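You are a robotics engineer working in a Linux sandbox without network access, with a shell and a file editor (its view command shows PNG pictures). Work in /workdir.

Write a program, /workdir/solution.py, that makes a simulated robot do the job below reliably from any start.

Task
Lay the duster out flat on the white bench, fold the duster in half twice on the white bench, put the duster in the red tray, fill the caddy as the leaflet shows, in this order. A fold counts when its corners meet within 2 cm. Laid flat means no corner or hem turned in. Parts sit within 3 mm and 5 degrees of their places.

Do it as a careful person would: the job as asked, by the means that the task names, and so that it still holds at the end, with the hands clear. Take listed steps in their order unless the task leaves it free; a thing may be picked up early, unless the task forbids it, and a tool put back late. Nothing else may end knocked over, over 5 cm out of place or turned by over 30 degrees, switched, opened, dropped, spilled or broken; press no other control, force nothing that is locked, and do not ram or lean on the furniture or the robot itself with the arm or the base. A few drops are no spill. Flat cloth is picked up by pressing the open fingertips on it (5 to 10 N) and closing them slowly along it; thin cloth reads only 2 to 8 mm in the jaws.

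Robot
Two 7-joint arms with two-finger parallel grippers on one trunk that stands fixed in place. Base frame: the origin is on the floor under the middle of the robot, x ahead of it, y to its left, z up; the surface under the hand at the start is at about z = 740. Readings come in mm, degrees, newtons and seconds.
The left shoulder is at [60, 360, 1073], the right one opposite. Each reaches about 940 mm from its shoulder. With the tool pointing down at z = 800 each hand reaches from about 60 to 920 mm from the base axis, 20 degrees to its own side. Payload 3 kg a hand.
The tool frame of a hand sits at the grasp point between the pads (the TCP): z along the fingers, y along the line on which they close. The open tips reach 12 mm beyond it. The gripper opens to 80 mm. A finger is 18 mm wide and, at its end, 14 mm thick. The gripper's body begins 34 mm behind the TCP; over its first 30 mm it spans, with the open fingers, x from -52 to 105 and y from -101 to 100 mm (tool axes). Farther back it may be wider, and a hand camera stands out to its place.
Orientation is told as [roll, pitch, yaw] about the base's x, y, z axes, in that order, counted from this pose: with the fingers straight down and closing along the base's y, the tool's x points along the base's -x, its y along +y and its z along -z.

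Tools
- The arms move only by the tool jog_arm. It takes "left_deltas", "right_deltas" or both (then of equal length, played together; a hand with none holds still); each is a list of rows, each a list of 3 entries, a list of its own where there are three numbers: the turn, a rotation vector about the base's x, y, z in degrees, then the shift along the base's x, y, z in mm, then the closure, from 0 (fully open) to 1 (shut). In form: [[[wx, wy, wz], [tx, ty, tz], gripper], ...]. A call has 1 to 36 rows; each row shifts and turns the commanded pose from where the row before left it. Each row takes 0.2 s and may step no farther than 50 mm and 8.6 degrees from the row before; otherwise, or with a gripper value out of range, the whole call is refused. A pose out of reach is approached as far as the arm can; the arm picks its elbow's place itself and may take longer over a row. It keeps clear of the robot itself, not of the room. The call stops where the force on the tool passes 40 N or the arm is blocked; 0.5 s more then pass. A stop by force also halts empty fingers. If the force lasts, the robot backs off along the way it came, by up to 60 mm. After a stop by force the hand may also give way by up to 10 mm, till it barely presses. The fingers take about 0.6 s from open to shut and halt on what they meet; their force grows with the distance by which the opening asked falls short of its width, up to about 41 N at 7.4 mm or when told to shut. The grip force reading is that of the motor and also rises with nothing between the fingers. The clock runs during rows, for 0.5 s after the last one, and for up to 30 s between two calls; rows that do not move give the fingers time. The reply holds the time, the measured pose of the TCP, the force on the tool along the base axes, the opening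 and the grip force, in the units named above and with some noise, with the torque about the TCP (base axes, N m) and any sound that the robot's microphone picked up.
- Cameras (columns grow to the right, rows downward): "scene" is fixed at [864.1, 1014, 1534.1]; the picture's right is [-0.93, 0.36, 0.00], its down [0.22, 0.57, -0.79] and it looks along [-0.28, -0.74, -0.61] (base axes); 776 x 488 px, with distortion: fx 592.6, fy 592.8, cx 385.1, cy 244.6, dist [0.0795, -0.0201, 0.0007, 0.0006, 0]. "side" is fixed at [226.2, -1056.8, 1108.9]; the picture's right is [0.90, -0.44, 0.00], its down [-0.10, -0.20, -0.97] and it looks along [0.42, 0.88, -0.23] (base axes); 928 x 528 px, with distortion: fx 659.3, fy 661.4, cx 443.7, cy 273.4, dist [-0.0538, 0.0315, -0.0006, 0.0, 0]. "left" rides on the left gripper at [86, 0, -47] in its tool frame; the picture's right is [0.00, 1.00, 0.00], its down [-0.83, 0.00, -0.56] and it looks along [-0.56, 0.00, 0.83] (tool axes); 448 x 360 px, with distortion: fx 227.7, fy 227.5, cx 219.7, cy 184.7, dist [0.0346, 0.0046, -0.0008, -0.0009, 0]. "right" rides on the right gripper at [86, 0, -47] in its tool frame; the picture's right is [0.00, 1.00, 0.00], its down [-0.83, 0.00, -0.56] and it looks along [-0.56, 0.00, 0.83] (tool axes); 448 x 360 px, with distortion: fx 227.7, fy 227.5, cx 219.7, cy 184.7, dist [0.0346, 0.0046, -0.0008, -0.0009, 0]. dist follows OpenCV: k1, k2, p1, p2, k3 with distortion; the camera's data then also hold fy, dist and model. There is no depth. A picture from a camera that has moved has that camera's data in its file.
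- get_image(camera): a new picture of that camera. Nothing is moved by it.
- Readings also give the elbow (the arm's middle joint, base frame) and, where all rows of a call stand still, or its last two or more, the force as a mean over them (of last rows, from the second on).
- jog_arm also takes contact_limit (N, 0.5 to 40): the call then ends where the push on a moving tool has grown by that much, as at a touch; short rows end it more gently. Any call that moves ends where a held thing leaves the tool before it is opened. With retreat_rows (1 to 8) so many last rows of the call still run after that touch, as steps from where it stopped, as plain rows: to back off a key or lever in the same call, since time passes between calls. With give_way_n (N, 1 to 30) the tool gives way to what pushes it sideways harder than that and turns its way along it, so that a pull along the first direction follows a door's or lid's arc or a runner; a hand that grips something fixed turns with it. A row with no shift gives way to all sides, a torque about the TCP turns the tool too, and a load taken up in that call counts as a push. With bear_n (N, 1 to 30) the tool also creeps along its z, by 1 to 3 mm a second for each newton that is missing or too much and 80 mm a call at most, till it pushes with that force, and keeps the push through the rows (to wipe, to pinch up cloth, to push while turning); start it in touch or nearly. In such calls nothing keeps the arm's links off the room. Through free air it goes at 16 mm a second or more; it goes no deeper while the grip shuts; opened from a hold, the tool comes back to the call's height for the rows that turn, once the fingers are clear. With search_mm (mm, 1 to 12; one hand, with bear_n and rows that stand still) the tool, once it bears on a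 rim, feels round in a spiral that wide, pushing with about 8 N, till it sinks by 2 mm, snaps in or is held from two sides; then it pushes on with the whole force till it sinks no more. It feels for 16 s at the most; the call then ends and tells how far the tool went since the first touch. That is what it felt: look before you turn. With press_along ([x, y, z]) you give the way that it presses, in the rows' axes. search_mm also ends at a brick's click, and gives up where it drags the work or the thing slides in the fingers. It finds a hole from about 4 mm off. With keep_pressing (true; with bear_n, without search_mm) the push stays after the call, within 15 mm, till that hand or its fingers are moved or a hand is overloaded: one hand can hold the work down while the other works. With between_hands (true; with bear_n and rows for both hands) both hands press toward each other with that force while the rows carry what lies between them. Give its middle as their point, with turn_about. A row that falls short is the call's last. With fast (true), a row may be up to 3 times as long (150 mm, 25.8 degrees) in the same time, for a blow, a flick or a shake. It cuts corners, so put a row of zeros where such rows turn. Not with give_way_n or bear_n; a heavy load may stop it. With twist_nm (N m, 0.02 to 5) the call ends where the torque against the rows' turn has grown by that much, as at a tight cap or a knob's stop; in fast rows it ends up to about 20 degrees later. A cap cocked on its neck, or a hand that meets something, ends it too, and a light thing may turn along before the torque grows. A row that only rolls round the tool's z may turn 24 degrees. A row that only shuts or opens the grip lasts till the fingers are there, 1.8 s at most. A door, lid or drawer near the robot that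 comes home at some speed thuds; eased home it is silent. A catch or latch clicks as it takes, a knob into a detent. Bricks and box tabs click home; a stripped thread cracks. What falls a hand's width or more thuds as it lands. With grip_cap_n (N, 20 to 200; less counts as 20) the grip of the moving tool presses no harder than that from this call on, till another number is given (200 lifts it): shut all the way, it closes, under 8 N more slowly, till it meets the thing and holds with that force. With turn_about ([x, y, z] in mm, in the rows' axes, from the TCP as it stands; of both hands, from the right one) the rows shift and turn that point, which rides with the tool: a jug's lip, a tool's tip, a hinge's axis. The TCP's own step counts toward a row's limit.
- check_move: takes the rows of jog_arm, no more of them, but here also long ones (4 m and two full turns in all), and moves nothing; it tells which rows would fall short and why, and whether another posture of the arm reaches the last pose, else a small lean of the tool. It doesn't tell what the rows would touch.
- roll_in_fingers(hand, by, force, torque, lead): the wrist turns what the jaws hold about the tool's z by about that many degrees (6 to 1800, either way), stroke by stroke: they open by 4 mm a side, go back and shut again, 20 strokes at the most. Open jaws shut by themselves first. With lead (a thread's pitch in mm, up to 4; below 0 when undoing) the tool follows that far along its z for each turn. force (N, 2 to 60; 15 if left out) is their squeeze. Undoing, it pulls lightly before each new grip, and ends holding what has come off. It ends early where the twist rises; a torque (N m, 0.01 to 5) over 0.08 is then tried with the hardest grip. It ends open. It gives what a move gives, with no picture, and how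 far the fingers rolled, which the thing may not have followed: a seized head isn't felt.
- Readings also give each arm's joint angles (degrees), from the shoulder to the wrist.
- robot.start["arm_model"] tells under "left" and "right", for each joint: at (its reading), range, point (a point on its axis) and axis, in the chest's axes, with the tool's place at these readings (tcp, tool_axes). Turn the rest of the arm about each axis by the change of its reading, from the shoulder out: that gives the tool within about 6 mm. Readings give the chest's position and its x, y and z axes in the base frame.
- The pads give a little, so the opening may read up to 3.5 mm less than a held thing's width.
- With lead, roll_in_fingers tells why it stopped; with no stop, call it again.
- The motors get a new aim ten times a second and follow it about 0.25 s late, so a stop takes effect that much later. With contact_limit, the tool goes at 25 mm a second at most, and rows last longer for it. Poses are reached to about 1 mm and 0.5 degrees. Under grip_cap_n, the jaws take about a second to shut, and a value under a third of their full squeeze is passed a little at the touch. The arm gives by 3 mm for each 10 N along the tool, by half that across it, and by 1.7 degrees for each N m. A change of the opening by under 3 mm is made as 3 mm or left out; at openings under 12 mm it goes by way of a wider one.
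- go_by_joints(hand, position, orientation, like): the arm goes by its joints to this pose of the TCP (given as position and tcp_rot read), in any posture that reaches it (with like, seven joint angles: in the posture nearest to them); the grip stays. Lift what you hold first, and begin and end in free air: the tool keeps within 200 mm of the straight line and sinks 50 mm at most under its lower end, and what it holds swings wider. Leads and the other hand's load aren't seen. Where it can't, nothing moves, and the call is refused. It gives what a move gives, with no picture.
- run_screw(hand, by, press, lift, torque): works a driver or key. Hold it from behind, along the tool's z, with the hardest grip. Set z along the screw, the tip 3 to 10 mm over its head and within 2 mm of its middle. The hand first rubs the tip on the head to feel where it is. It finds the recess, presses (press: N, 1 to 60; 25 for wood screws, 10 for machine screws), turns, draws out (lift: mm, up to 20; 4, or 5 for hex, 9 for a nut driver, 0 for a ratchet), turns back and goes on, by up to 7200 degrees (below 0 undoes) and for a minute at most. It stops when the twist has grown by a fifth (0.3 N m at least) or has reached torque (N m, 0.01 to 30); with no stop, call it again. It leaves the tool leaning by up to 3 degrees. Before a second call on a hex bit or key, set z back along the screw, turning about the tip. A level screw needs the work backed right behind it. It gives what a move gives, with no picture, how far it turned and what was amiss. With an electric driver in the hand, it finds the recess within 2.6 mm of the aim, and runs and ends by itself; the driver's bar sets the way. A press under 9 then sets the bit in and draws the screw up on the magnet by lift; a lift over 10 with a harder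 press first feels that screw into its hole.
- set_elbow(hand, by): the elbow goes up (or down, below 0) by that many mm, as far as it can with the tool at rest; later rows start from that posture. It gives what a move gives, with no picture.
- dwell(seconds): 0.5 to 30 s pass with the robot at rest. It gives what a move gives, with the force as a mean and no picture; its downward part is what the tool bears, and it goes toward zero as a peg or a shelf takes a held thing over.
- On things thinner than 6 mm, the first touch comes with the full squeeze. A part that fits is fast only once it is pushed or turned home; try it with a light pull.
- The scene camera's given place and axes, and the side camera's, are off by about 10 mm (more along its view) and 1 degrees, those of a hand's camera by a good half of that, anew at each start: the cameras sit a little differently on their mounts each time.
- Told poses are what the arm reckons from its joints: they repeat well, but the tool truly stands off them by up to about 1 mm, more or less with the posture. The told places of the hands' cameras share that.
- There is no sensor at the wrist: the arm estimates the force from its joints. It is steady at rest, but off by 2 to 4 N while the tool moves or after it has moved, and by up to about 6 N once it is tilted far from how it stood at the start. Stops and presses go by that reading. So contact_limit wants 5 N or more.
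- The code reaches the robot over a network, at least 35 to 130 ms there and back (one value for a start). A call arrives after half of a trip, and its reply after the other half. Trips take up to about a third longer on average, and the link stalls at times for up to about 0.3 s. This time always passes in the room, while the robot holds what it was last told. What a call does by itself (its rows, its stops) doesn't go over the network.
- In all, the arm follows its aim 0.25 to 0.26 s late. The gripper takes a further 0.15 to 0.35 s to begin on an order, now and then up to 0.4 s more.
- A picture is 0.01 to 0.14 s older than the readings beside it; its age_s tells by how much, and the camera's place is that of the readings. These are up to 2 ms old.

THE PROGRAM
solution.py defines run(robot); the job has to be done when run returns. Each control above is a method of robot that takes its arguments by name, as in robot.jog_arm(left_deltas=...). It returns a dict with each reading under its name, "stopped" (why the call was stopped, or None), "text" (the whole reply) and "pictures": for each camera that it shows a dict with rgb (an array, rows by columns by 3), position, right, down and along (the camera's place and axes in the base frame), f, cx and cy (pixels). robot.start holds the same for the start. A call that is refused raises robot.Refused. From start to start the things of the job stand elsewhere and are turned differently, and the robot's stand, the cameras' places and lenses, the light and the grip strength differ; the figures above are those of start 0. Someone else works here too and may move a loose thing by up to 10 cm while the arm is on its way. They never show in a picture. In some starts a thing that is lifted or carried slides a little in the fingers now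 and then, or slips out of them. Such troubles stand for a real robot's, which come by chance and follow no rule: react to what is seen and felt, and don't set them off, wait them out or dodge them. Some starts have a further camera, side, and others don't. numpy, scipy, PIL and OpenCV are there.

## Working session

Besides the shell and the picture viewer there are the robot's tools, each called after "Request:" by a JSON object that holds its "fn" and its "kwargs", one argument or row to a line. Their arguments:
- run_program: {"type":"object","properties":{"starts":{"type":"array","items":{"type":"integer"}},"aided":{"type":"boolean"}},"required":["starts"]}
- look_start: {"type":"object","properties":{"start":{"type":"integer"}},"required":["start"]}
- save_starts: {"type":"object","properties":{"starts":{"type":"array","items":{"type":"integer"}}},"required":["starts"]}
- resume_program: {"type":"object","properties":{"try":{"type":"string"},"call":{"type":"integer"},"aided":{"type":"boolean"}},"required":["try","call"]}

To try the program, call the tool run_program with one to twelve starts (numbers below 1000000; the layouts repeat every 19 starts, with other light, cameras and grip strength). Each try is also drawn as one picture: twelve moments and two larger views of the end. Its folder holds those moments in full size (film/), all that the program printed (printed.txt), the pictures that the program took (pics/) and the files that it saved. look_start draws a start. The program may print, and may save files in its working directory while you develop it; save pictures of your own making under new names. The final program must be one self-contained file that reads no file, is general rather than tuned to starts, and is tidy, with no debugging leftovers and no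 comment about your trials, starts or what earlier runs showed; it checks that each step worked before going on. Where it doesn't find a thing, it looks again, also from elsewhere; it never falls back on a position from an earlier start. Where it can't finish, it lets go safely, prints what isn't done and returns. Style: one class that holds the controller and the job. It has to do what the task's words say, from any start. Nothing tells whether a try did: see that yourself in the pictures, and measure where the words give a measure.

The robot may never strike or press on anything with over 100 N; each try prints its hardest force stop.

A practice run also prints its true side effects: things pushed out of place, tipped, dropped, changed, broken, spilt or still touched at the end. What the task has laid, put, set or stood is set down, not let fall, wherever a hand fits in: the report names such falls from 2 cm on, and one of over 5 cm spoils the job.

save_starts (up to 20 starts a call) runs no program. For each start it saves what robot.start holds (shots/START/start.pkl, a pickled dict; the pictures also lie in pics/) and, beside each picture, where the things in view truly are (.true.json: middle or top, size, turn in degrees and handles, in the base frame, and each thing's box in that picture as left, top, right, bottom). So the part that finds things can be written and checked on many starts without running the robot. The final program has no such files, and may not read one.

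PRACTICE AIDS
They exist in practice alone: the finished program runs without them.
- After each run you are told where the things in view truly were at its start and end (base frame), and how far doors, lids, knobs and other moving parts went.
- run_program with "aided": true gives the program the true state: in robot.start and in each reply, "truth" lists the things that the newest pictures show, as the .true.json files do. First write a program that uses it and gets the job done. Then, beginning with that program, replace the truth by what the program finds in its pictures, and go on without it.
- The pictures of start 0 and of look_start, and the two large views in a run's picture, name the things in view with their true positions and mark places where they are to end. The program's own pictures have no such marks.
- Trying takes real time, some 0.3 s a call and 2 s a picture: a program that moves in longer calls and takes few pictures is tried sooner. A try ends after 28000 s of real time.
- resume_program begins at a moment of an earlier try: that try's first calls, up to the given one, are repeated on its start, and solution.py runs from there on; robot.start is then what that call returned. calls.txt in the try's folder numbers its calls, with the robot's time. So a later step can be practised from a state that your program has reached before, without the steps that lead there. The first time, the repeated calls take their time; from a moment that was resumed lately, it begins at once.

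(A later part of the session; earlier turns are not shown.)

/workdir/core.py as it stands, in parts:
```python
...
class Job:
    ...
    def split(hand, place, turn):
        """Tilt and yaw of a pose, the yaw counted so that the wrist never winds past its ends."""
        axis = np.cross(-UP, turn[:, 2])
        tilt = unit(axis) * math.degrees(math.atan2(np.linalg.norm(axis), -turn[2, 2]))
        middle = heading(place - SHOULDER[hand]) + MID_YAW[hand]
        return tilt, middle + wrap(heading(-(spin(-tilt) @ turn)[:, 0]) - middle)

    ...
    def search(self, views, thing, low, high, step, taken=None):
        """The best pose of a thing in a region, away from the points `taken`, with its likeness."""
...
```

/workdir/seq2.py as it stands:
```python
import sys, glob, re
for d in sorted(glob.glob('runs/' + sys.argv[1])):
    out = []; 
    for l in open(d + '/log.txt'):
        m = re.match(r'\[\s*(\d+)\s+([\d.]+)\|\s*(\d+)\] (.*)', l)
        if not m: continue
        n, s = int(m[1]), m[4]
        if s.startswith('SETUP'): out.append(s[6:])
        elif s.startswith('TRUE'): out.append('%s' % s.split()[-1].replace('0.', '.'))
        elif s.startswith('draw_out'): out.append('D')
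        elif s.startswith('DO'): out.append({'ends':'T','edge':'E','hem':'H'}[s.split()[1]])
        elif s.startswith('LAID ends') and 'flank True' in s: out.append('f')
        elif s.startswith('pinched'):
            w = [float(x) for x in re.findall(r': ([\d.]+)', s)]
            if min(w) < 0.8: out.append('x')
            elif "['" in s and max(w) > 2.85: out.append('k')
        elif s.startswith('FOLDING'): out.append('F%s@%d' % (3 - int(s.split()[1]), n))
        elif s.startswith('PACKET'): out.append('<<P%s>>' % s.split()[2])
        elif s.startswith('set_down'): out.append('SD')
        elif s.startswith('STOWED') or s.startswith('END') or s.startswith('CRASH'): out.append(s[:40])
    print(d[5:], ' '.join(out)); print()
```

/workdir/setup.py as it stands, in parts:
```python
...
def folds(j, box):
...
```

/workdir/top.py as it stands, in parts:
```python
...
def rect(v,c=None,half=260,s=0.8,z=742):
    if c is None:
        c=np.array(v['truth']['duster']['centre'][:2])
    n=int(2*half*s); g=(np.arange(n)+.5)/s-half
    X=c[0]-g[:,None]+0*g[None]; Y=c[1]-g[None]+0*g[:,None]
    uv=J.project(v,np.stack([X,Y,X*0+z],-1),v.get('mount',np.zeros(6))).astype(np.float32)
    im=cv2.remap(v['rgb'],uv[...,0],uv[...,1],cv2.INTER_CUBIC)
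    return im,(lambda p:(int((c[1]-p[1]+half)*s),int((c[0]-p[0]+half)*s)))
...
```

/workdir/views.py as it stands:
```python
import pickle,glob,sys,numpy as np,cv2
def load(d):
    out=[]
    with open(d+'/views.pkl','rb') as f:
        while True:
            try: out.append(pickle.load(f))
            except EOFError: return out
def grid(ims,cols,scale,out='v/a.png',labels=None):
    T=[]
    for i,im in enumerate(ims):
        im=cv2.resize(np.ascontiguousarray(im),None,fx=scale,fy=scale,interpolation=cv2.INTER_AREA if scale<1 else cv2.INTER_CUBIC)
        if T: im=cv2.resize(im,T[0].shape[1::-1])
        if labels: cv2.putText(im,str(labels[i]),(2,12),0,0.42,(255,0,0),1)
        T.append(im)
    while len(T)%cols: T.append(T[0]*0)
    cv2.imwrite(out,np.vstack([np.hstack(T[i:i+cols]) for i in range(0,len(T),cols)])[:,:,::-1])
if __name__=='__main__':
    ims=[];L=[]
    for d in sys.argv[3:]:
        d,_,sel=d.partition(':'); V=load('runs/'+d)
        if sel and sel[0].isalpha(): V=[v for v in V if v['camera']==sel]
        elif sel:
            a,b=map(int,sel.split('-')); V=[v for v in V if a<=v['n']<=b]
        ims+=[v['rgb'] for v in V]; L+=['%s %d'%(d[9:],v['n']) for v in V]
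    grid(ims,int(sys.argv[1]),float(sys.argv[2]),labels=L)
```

```bash
cd /workdir && cat > folds.py <<'EOF'
# before / after fold 1 / after fold 2 sheets: python3 folds.py 'runs' first count
import sys, glob, re, numpy as np, cv2
from views import load, grid
from top import rect
items = []
for d in sorted(glob.glob('runs/' + sys.argv[1])):
    L = [re.match(r'\[\s*(\d+)\s+([\d.]+)\|\s*(\d+)\] (.*)', l) for l in open(d + '/log.txt')]
    L = [(int(m[1]), m[4]) for m in L if m]
    V = None
    for i, (n, s) in enumerate(L):
        if s.startswith('FOLD1'):
            f = [x for x in L[:i] if x[1].startswith('fold1')][-1]
            g = [x for x in L[:i] if x[1].startswith('FOLDING')][-1]
            nxt = [x for x in L[i+1:] if x[1].startswith(('PACKET', 'FOLD1', 'DO', 'draw_out'))]
            items.append((d, f, g, n, nxt[0] if nxt and nxt[0][1].startswith('PACKET') else None))
a, c = int(sys.argv[2]), int(sys.argv[3])
print(len(items))
ims, lab = [], []
cache = {}
for d, f, g, n, p in items[a:a + c]:
    V = cache.setdefault(d, None) or load(d); cache[d] = V
    b = [v for v in V if v['n'] <= f[0]][-1]; c0 = np.array(b['truth']['duster']['centre'][:2])
    for v, t in ((b, '%s %d %s' % (d[14:], f[0], f[1][6:-5])), ([v for v in V if v['n'] <= n][-1], g[1][10:32]), ([v for v in V if v['n'] <= p[0]][-1] if p else None, p[1][7:18] if p else '')):
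        if v is None: ims.append(ims[-1] * 0); lab.append(''); continue
        im, fn = rect(v, c0, 205, 0.72)
        for q in v['truth']['duster']['own_corners']: cv2.circle(im, fn(q), 2, (255, 0, 0) if q[2] < 746 else (0, 0, 255), -1)
        ims.append(im); lab.append(t)
grid(ims, 6, 1.0, labels=lab)
EOF
python3 folds.py '023_*' 0 12
```

```text
24
```

View /workdir/v/a.png

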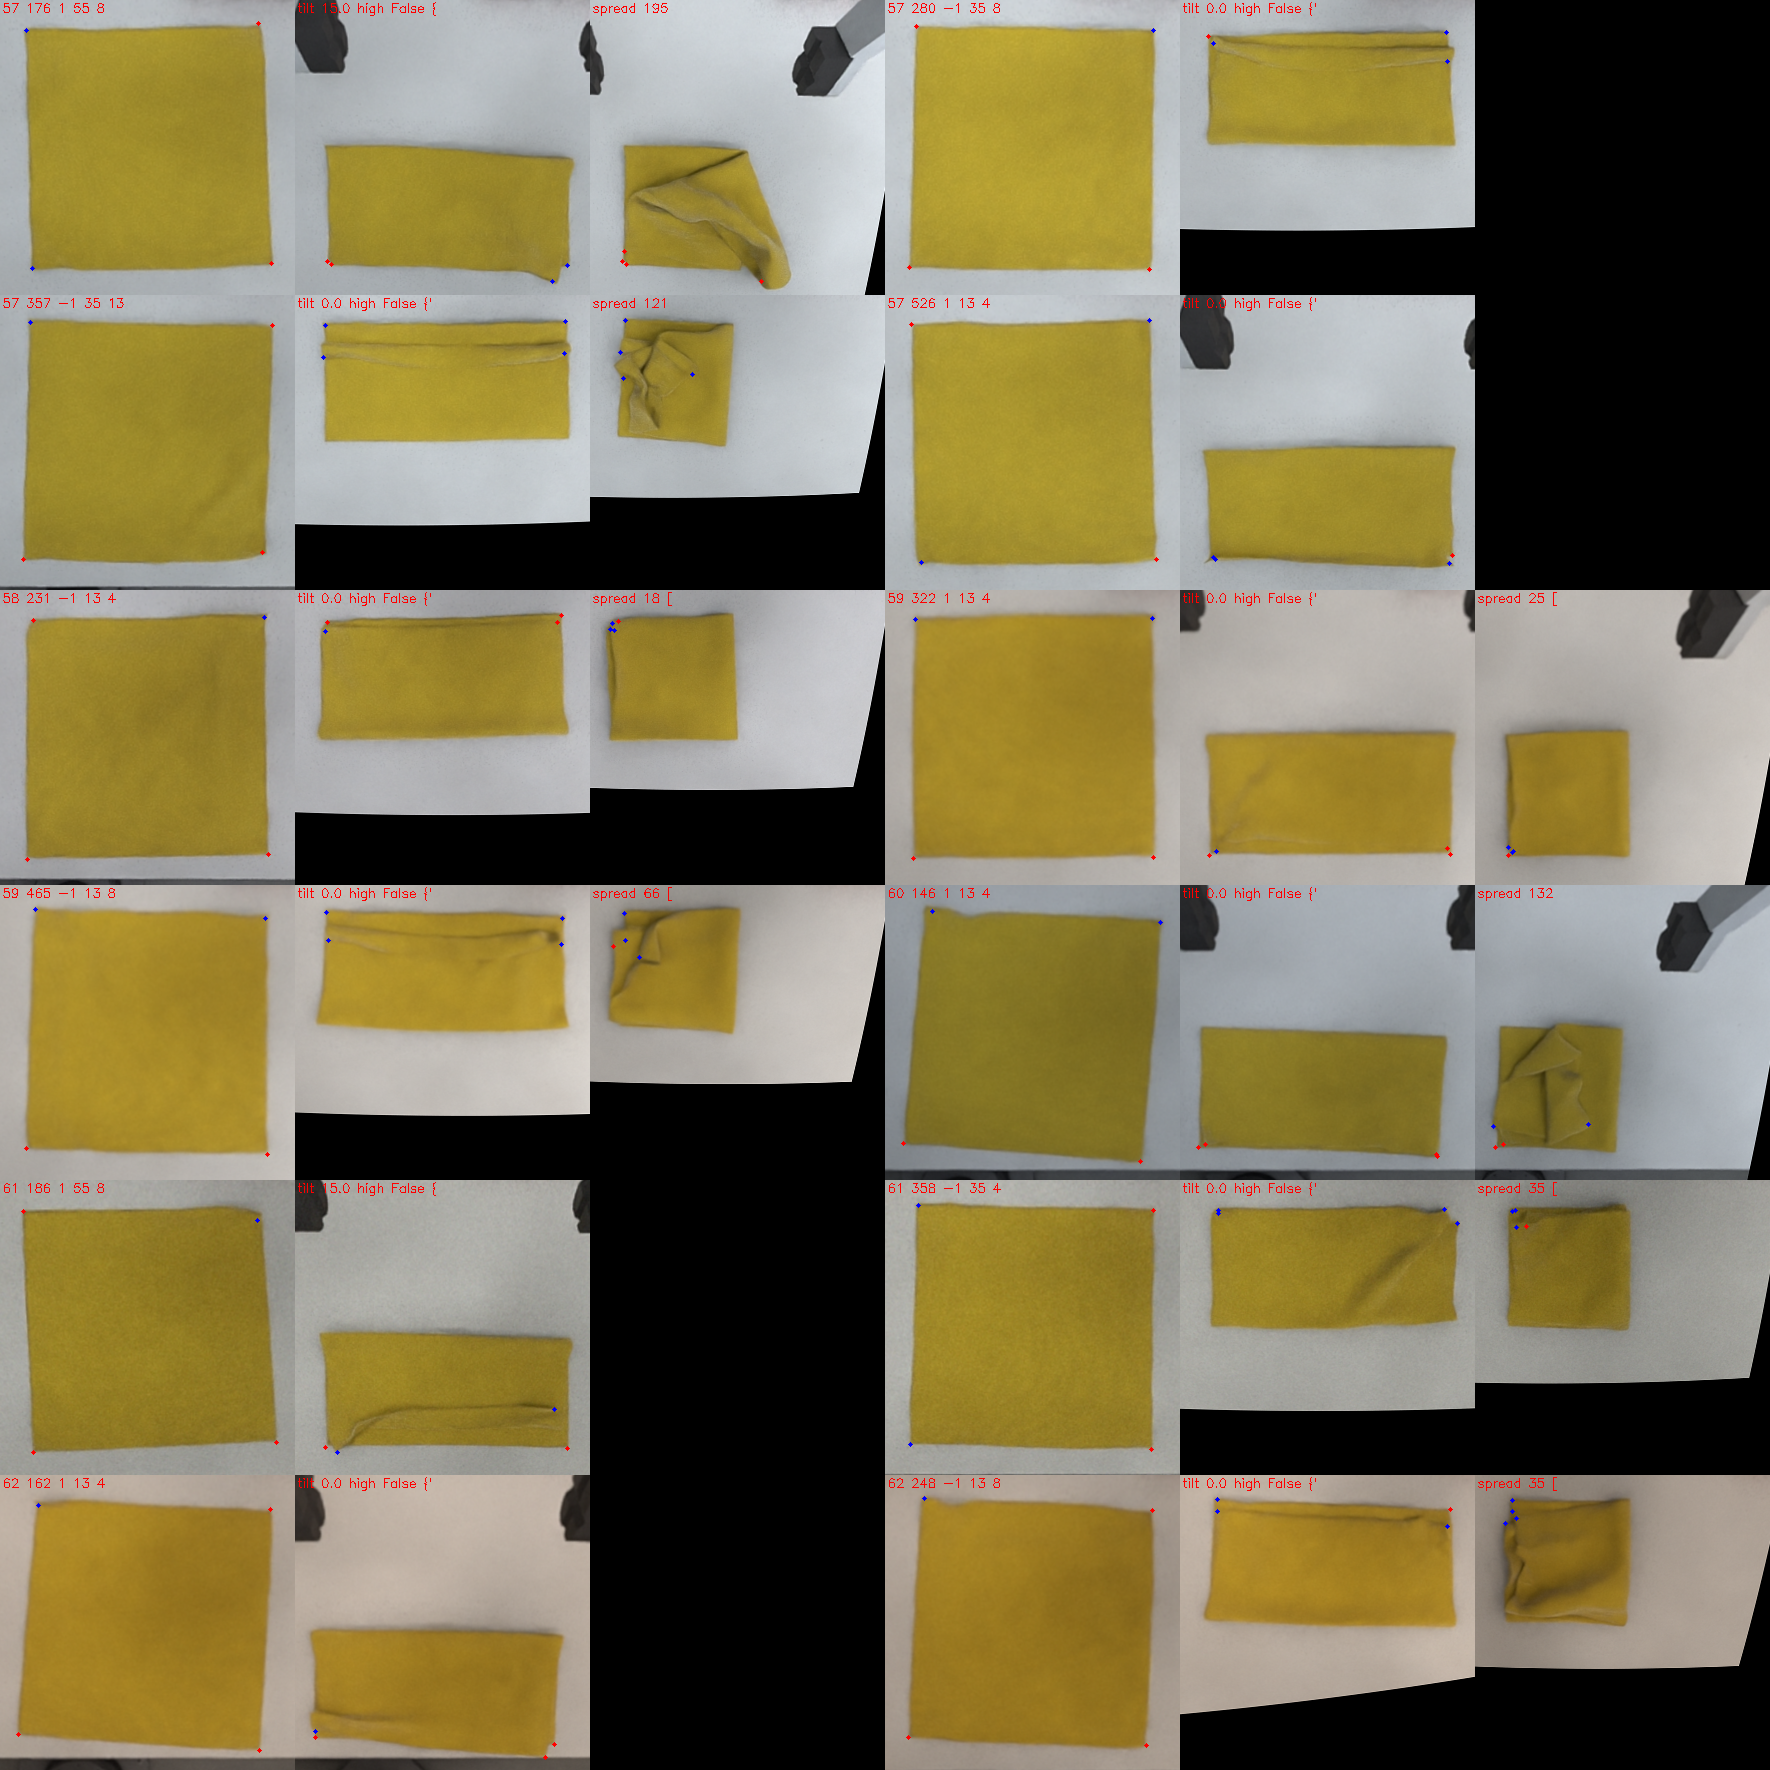

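```bash
cd /workdir && python3 folds.py '023_*' 12 12
```

```text
24
```

View /workdir/v/a.png

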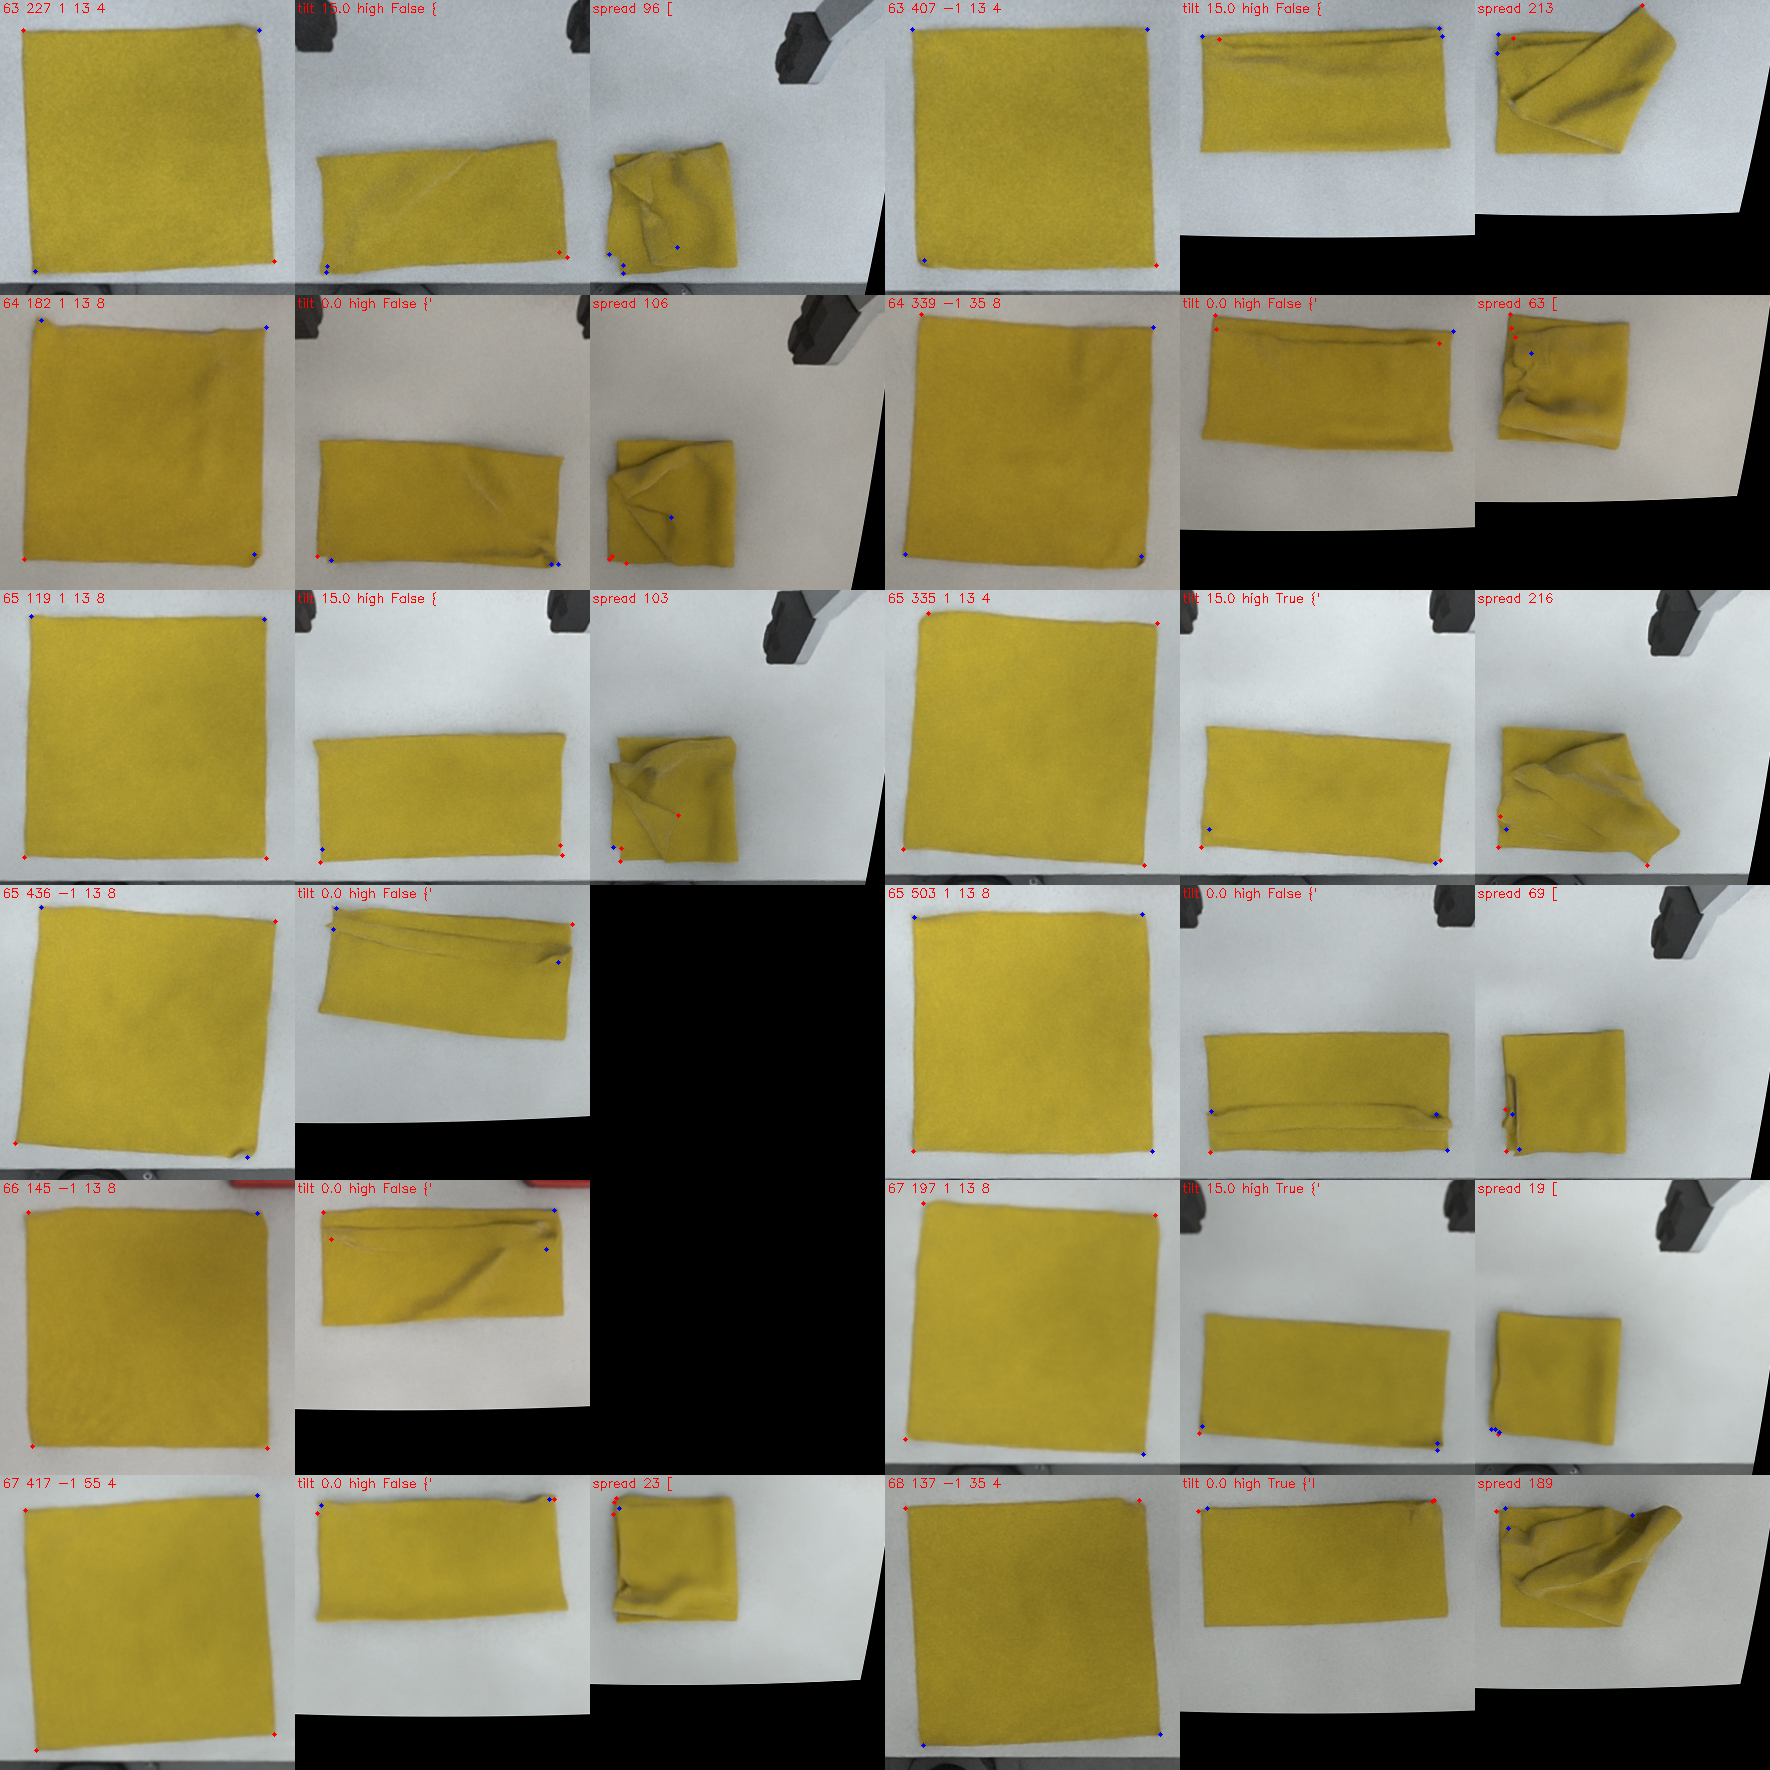

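```bash
cd /workdir && python3 - <<'EOF'
import glob, re
for d in sorted(glob.glob('runs/023_*')) + sorted(glob.glob('runs/020_*'))+ sorted(glob.glob('runs/019_*')):
    L = [re.match(r'\[\s*(\d+)\s+([\d.]+)\|\s*(\d+)\] (.*)', l) for l in open(d + '/log.txt')]
    L = [(int(m[1]), m[4]) for m in L if m]
    for i, (n, s) in enumerate(L):
        if s.startswith('fold2'):
            out = []
            for _, t in L[i:i+14]:
                if t.startswith(('fold2', 'FOLDING', 'press', 'pinched', 'STOP', 'PACKET', 'sheet')): out.append(t[:60] if not t.startswith('sheet') else t[-42:])
                if t.startswith('PACKET'): break
            print(d[9:], n, ' | '.join(out).replace("'right': ", '').replace('FOLDING 1 ', ''))
EOF
```

```text
start57 192 fold2 7 | tilt 0.0 high True {[454.0, -102.0]} | press {(753.8, -4.5)} | press {(754.3, -7.0)} | STOP stopped in row 1 (right hand): the force on the tool pa | press {(753.6, -3.3)} | press {(753.4, 2.2)} | pinched {1.8} () | PACKET spread 195 [[0, 44, 2], [19, 48, 0], [-23, -142, -2],
start57 373 fold2 7 | tilt 0.0 high False {[583.0, -86.0]} | press {(753.8, -5.1)} | press {(753.5, -1.9)} | pinched {2.3} () | ]] [164. 150. 159. 147.] stray 7.8 cut 2.8 | PACKET spread 121 [[-25, -73, 10], [-30, 24, -3], [6, 28, -5
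start58 244 fold2 11 | tilt 0.0 high False {[628.0, -97.0]} | press {(753.7, -4.4)} | press {(753.4, -0.4)} | pinched {6.7} () | ]] [170. 169. 174. 164.] stray 6.1 cut 9.0 | PACKET spread 18 [[-6, -1, 0], [6, -6, -6], [4, 2, 2], [-5, 
start59 335 fold2 11 | tilt 15.0 high True {[453.0, -143.0]} | press {(754.2, -3.3)} | press {(754.1, -1.6)} | pinched {7.9} () | ]] [165. 165. 171. 165.] stray 2.7 cut 4.1 | PACKET spread 25 [[-1, -2, 13], [-5, 4, -11], [1, -4, -5], [
start59 478 fold2 11 | tilt 0.0 high False {[615.0, -132.0]} | press {(754.7, -3.7)} | press {(754.6, -1.4)} | pinched {3.8} () | ]] [167. 163. 154. 174.] stray 8.6 cut 7.6 | PACKET spread 66 [[36, 2, 0], [-1, 1, -2], [-9, 17, -10], [-
start60 159 fold2 7 | tilt 15.0 high False {[465.0, -127.0]} | press {(754.2, -6.6)} | STOP stopped in row 3 (right hand): the force on the tool pa | press {(753.7, -3.9)} | press {(753.5, -2.0)} | pinched {2.5} () | ]] [170. 165. 160. 165.] stray 4.6 cut 6.1 | PACKET spread 132 [[13, 38, 6], [-12, 24, -2], [-16, 34, -4]
start61 375 fold2 7 | tilt 0.0 high True {[589.0, -84.0]} | press {(754.3, -3.2)} | press {(754.2, -1.0)} | pinched {2.9} () | ]] [167. 166. 160. 164.] stray 4.2 cut 6.1 | PACKET spread 35 [[12, 3, -6], [-12, 1, 18], [-11, -12, -12]
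start62 261 fold2 7 | tilt 15.0 high False {[691.0, -68.0]} | press {(754.3, -4.8)} | press {(754.1, -0.8)} | pinched {3.1} () | ] [165. 168. 169. 164.] stray 10.2 cut 4.9 | PACKET spread 35 [[-6, -6, 2], [-14, 9, -2], [2, -1, -1], [1
start63 244 fold2 11 | tilt 0.0 high False {[445.0, -101.0]} | press {(754.0, -2.2)} | pinched {2.7} () |  [175. 163. 158. 158.] stray 12.6 cut 14.1 | PACKET spread 96 [[-18, 13, -2], [8, 33, -2], [18, -61, 14],
start63 420 fold2 7 | tilt 0.0 high False {[623.0, -84.0]} | press {(754.2, -5.2)} | press {(753.9, -0.8)} | pinched {2.7} () |  [189. 189. 242. 160.] stray 16.1 cut 27.3 | PACKET spread 213 [[-2, 54, 2], [38, -146, -6], [-28, 56, 6]
start64 198 fold2 11 | tilt 0.0 high False {[442.0, -110.0]} | press {(753.9, 8.5)} | press {(754.9, -7.9)} | press {(753.9, -0.7)} | pinched {2.8} () | ]] [170. 164. 167. 176.] stray 6.2 cut 5.9 | PACKET spread 106 [[-15, 28, -3], [-20, 5, -4], [-10, 24, -7
start64 356 fold2 7 | tilt 15.0 high False {[597.0, -99.0]} | press {(754.1, -6.0)} | press {(753.9, -1.3)} | pinched {3.0} () | ]] [167. 166. 168. 168.] stray 4.1 cut 5.6 | PACKET spread 63 [[-6, 3, -1], [26, 10, -5], [6, 8, -2], [-2
start65 132 fold2 11 | tilt 15.0 high False {[514.0, -61.0]} | press {(754.1, -6.7)} | press {(753.8, -2.7)} | press {(753.6, 1.6)} | pinched {4.2} () |  [165. 170. 171. 161.] stray 12.0 cut 13.0 | PACKET spread 103 [[-6, 28, 5], [38, -62, 0], [-26, 18, -4],
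start65 349 fold2 7 | tilt 0.0 high True {[521.0, -76.0]} | press {(753.8, -4.2)} | press {(753.6, -1.1)} | pinched {2.1} () |  [177. 167. 169. 255.] stray 13.9 cut 26.2 | PACKET spread 216 [[32, 53, 0], [15, 44, 8], [-11, 56, -4], 
start65 519 fold2 11 | tilt 15.0 high True {[521.0, -98.0]} | press {(753.8, -4.8)} | press {(753.6, -1.9)} | pinched {5.2} () | ]] [159. 163. 164. 162.] stray 6.6 cut 4.9 | PACKET spread 69 [[30, 7, -8], [23, -2, -6], [-26, -12, 26],
start67 210 fold2 11 | tilt 0.0 high True {[522.0, -87.0]} | press {(754.0, -4.8)} | press {(753.7, -3.2)} | press {(753.8, -6.3)} | STOP stopped in row 2 (right hand): the force on the tool pa | press {(753.4, -3.0)} | pinched {4.4} () | ]] [170. 168. 161. 171.] stray 3.5 cut 5.1 | PACKET spread 19 [[-4, -2, -9], [3, 0, 8], [2, 6, -1], [-1, 
start67 430 fold2 11 | tilt 15.0 high False {[677.0, -91.0]} | press {(754.0, -4.5)} | press {(753.8, -1.3)} | pinched {8.9} () | ]] [167. 165. 162. 171.] stray 4.1 cut 6.1 | PACKET spread 23 [[-4, -5, 13], [-12, 3, -6], [5, 2, -3], [1
start68 150 fold2 7 | tilt 0.0 high False {[615.0, -101.0]} | press {(754.8, -1.5)} | pinched {2.4} () | ]] [151. 179. 244. 165.] stray 8.6 cut 7.2 | PACKET spread 189 [[7, 55, -6], [1, -134, 5], [-17, 38, 1], 
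```

```bash
cd /workdir && ls runs | cut -c1-3 | sort | uniq -c | tr '\n' ' '; echo; grep -hE "FOLD1|FOLD2|PACKET|fold" runs/009_*/log.txt | cut -c1-200 | head -50; for r in 014 015 016 017 018 019 020; do echo == $r; grep -E "FOLD1|FOLD2|PACKET" runs/${r}_*/log.txt | cut -c6-170; done
```

```text
      1 002       4 003       5 004       1 005       1 006      12 007       1 008       1 009      12 010       1 011      12 012      12 013       1 014      12 015      12 016       1 017       1 018       1 019      12 020       1 021       1 022      12 023 
[115.1|  135] fold1 [[389, -174, 741], [647, -392, 741], [648, -400, 744], [391, -185, 747]] top 757.0 open 0.51
[146.6|  281] fold2 [[426, -229, 741], [433, -229, 741], [429, -237, 741], [408, -216, 750]] top 772.0 open 0.26
== 014
== 015
== 016
016_start0/log.txt:[449 788.3|2054] FOLD1 [[-16.0, -14.0, 1.0], [-29.0, -25.0, 14.0]]
016_start1/log.txt:[431 815.2|2137] FOLD1 [[-2.0, 5.0, 0.0], [-3.0, 6.0, 6.0]]
016_start1/log.txt:[446 845.8|2261] FOLD2 spread 70 [[3, -19, -1], [-25, 22, -5], [-15, 6, -2], [36, -9, 9]]
016_start10/log.txt:[333 678.0|2155] FOLD1 [[-2.0, 10.0, 1.0], [14.0, 10.0, 2.0]]
016_start12/log.txt:[388 720.3|1920] FOLD1 [[39.0, 2.0, 0.0], [-1.0, -11.0, 11.0]]
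016_start13/log.txt:[353 667.5|1871] FOLD1 [[19.0, 15.0, 0.0], [29.0, 6.0, 0.0]]
016_start13/log.txt:[366 693.9|1976] FOLD2 spread 103 [[5, -28, 0], [29, -46, -4], [-31, 38, -4], [-4, 36, 6]]
016_start5/log.txt:[465 855.3|2125] FOLD1 [[39.0, 1.0, 0.0], [-40.0, 1.0, 0.0]]
016_start5/log.txt:[477 882.1|2227] FOLD2 spread 104 [[25, -45, -3], [15, -26, -2], [-16, 51, -2], [-24, 21, 7]]
== 017
== 018
== 019
277.0| 113] FOLD1 [[-1.0, 0.0, 2.0], [5.0, -16.0, 5.0]]
301.7| 205] FOLD2 spread 16 [[-2, 4, -6], [2, -4, 7], [-2, 6, 4], [0, -6, -4]]
== 020
020_start40/log.txt:[507 991.8|3462] FOLD1 [[4.0, 10.0, 7.0], [1.0, 0.0, 5.0]]
020_start43/log.txt:[264 527.0|2197] FOLD1 [[17.0, 13.0, 17.0], [-6.0, 2.0, 10.0]]
020_start43/log.txt:[280 550.1|2302] PACKET spread 33 [[-13, -2, -2], [-4, -2, -7], [16, 0, 14], [1, 4, -4]]
020_start43/log.txt:[302 592.5|2429] PACKET spread 23 [[-9, 0, -3], [0, -1, -6], [8, -2, 13], [2, 2, -3]]
020_start46/log.txt:[208 405.1|1536] FOLD1 [[5.0, 10.0, 2.0], [9.0, -2.0, 7.0]]
020_start46/log.txt:[222 427.4|1621] PACKET spread 26 [[-5, -4, 14], [-5, -1, -12], [6, 2, -8], [3, 3, 6]]
020_start46/log.txt:[238 452.1|1665] PACKET spread 26 [[-5, -4, 14], [-5, -1, -12], [6, 2, -8], [3, 3, 6]]
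020_start46/log.txt:[252 476.2|1766] PACKET spread 39 [[-18, -20, 4], [2, 8, -6], [10, 6, -4], [5, 4, 5]]
```

```bash
cd /workdir && sed -n '/folding and stowing/,$p' src_ctx5/f_cloth.py; sed -n '/folding and stowing/,/def draw_in/p' src_ctx6/f_cloth.py | head -70
```

```text
    # ---------------------------------------------------------------- folding and stowing

    def fold(self, left, right, end, course, lean):
        """Lifts the duster by the line between two points of its edge and lays it down doubled, its fold at `end`."""
        out, way = unit(left - right), ray(course - 90)
        spots = {h: (p - o * 15 - np.cross(out, UP) * self.lead, facing(o, lean), STILL) for h, p, o in (('left', left, out), ('right', right, -out))}
        middle, start, span = self.line(spots['left'][0], spots['right'][0])
        lift = [(at(middle, 945), start, span), (at(end - way * 215, 945), course, span)]
        route = [(at(end - way * back, z), course, span) for back, z in ((165, 890), (70, 803), (20, 772), (0, TOUCH + 8))]
        if not self.can_carry(spots, lift + route, lean) or not self.pinch(spots):
            return False
        if not self.carry(lift + route, lean, 28):
            self.set_down()
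            return False
        self.let_go({h: way * 8 for h in HANDS}, 32)
        return True

    def fold_twice(self, square, lane):
        """Folds the flat duster twice, looking after each fold; returns the packet's corners, or None."""
        middles = (square + np.roll(square, -1, 0)) / 2
        left, right = max(zip(middles, np.roll(middles, 2, 0)), key=lambda pair: (pair[0] - pair[1]) @ ray(100))
        centre = np.array([min(self.near_edge + 205, self.things['tray'][1][0] - 325), self.zone[1] - 10, 0])
        centre[0] = max(centre[0], min(self.zone[0], self.things['tray'][1][0] - 325))
        if not self.fold(left, right, centre + ray(60) * 70, 150, 10):
            return None
        half = self.sheet(self.see_duster(centre, 430, 5), SIDE, 171, 10, 13)
        self.note('FOLD1', self.probe(ray(150)))
        if half is None:
            return None
        left, right = sorted(((half + np.roll(half, -1, 0)) / 2)[::2], key=lambda p: -p @ ray(60))
        centre = np.array([self.zone[0] - 10, max(self.zone[1] + 40, lane + 245), 0])
        if not self.fold(left, right, centre + AHEAD * 70, 90, 19):
            return None
        packet = self.sheet(self.see_duster(centre, 330, 8), 172, 171, 10, 15)
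        self.note('FOLD2', self.probe())
        return packet

    def stow(self, packet):
        """Lifts the packet by the middle of its last fold and lays it in the tray; tells whether it lies there folded."""
        tray = at(self.things['tray'][1], 0)
        spine = max((packet + np.roll(packet, -1, 0)) / 2, key=lambda p: p[0])
        inward = unit(packet.mean(0) - spine)
        place = spine + inward * 8
        if not self.pinch({'right': (place, facing(self.out_for('right', place, inward)), inward * 25)}):
            return False
        end = tray + 64 * AHEAD
        route = [(at(end - back * AHEAD, z), facing(-ACROSS)) for back, z in ((195, 950), (155, 893), (70, 812), (20, 782), (0, 772))]
        self.move({'right': [(at(self.place('right') - 30 * AHEAD, 850),), (at(self.place('right') - 90 * AHEAD, 950),)] + route}, 25)
        self.let_go({'right': AHEAD * 5}, 32)
        outline = self.see_duster(tray, 330, 12)
        self.note('STOWED', self.probe(), (outline.min(0) - tray).round(), (outline.max(0) - tray).round())
        return np.abs(outline - tray).max() < 114 and self.sheet(outline, 172, 171, 12, 17) is not None
    # ---------------------------------------------------------------- folding and stowing

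    def fold(self, spots, goals):
        """Takes hold of an edge and carries each hand in an arc to its goal; tells whether the edge was laid there."""
        def arc(hand, start):
            way = goals[hand] - at(start, 0)
            return [(at(start + way * share, TOUCH + rise), spin(np.cross(UP, unit(way)) * self.tilt * max(0.0, 2 * share - 1)) @ spots[hand][1])
                    for share, rise in self.arc]

        if not self.reachable({h: down + arc(h, spots[h][0]) for h, down in self.descent(spots).items()}) or not self.pinch(spots):
            return False
        if not (self.move({h: arc(h, self.place(h)) for h in spots}, 22) and all(self.holds(h) for h in spots)):
            self.set_down()
            return False
        self.let_go({h: unit(drift) * self.sweep for h, (_, _, drift) in spots.items()}, self.gape)
        return True

    @staticmethod
    def side_first(box, way):
        """The box's corners, counter-clockwise, beginning with the side that faces `way`."""
        return np.roll(box, -np.argmax((box + np.roll(box, -1, 0)) @ way), 0)

    def first_fold(self, square):
        """Lays the far hem on the near one with both hands."""
        far_right, far_left, near_left, near_right = self.side_first(square, AHEAD)
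        inward = unit(near_left + near_right - far_left - far_right)
        spots = self.hand_spots([(far_left,) + self.fold_hold, (far_right,) + self.fold_hold], inward)
        if spots is None:
            return False
        along = unit(near_left - near_right) * self.fold_hold[0]
        short = inward * (self.fold_hold[1] + self.short[0])
        return self.fold(spots, {'left': near_left - along - short, 'right': near_right + along - short})

    def second_fold(self, half):
        """Lays the right end on the left one with the right hand."""
        near_right, far_right, far_left, near_left = self.side_first(half, -ACROSS)
        start, end = near_right + (far_right - near_right) * self.share, near_left + (far_left - near_left) * self.share
        inward = unit(end - start)
        place = start + inward * self.fold_hold[1]
        return self.fold({'right': (place, facing(self.out_for('right', place, inward)), inward * 25)},
                         {'right': end - inward * (self.fold_hold[1] + self.short[1])})

    def fold_twice(self, square):
        """Folds the flat duster twice, looking after the first fold; returns where the packet should lie, or None."""
        if not self.first_fold(square):
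            return None
        half = self.sheet(self.see_duster(square.mean(0) - AHEAD * SIDE / 4, 380, 5), SIDE, 163, 12, 16)
        self.note('FOLD1', self.probe(ACROSS))
        if half is None or not self.second_fold(half):
            return None
        return half.mean(0) + ACROSS * SIDE / 4

    def draw_in(self, packet):
```

```bash
cd /workdir && cat > hs.py <<'EOF'
# pictures after each H: python3 hs.py run a b
import sys, re, numpy as np, cv2
from views import load, grid
from top import rect
ims, lab = [], []
for arg in sys.argv[1:]:
    d, a, b = arg.split(':'); d = 'runs/' + d
    L = [re.match(r'\[\s*(\d+)\s+([\d.]+)\|\s*(\d+)\] (.*)', l) for l in open(d + '/log.txt')]
    L = [(int(m[1]), m[4]) for m in L if m]
    V = load(d); last = ''
    for i, (n, s) in enumerate(L):
        if s.startswith('DO'): last = s.split()[1][:1] + ' m%s i%s' % re.search(r'\], ([\d.]+), (\d+)\)', s).groups()
        if s.startswith('pinched'): last += ' ' + '/'.join(re.findall(r': ([\d.]+)', s))
        if s.startswith('LAID'): last += ' r' + s.split()[3]
        if s.startswith('TRUE') and int(a) <= n <= int(b):
            v = [v for v in V if v['n'] <= n][-1]
            im, fn = rect(v, None, 205, 0.72)
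            for q in v['truth']['duster']['own_corners']: cv2.circle(im, fn(q), 2, (255, 0, 0) if q[2] < 746 else (0, 0, 255), -1)
            sh = L[i+1][1] if L[i+1][1].startswith('sheet') else ''
            cv2.putText(im, s.split()[-1] + ' ' + re.sub(r'[.] ', ' ', sh[sh.rfind('['):]).replace('stray', 's').replace('cut', 'c'), (2, 290), 0, 0.42, (0, 0, 255), 1)
            ims.append(im); lab.append('%s %d %s' % (d[14:], n, last)); last = ''
grid(ims, 6, 1.0, labels=lab)
EOF
python3 hs.py 023_start60:270:600 023_start68:270:600
```

```text
(no output)
```

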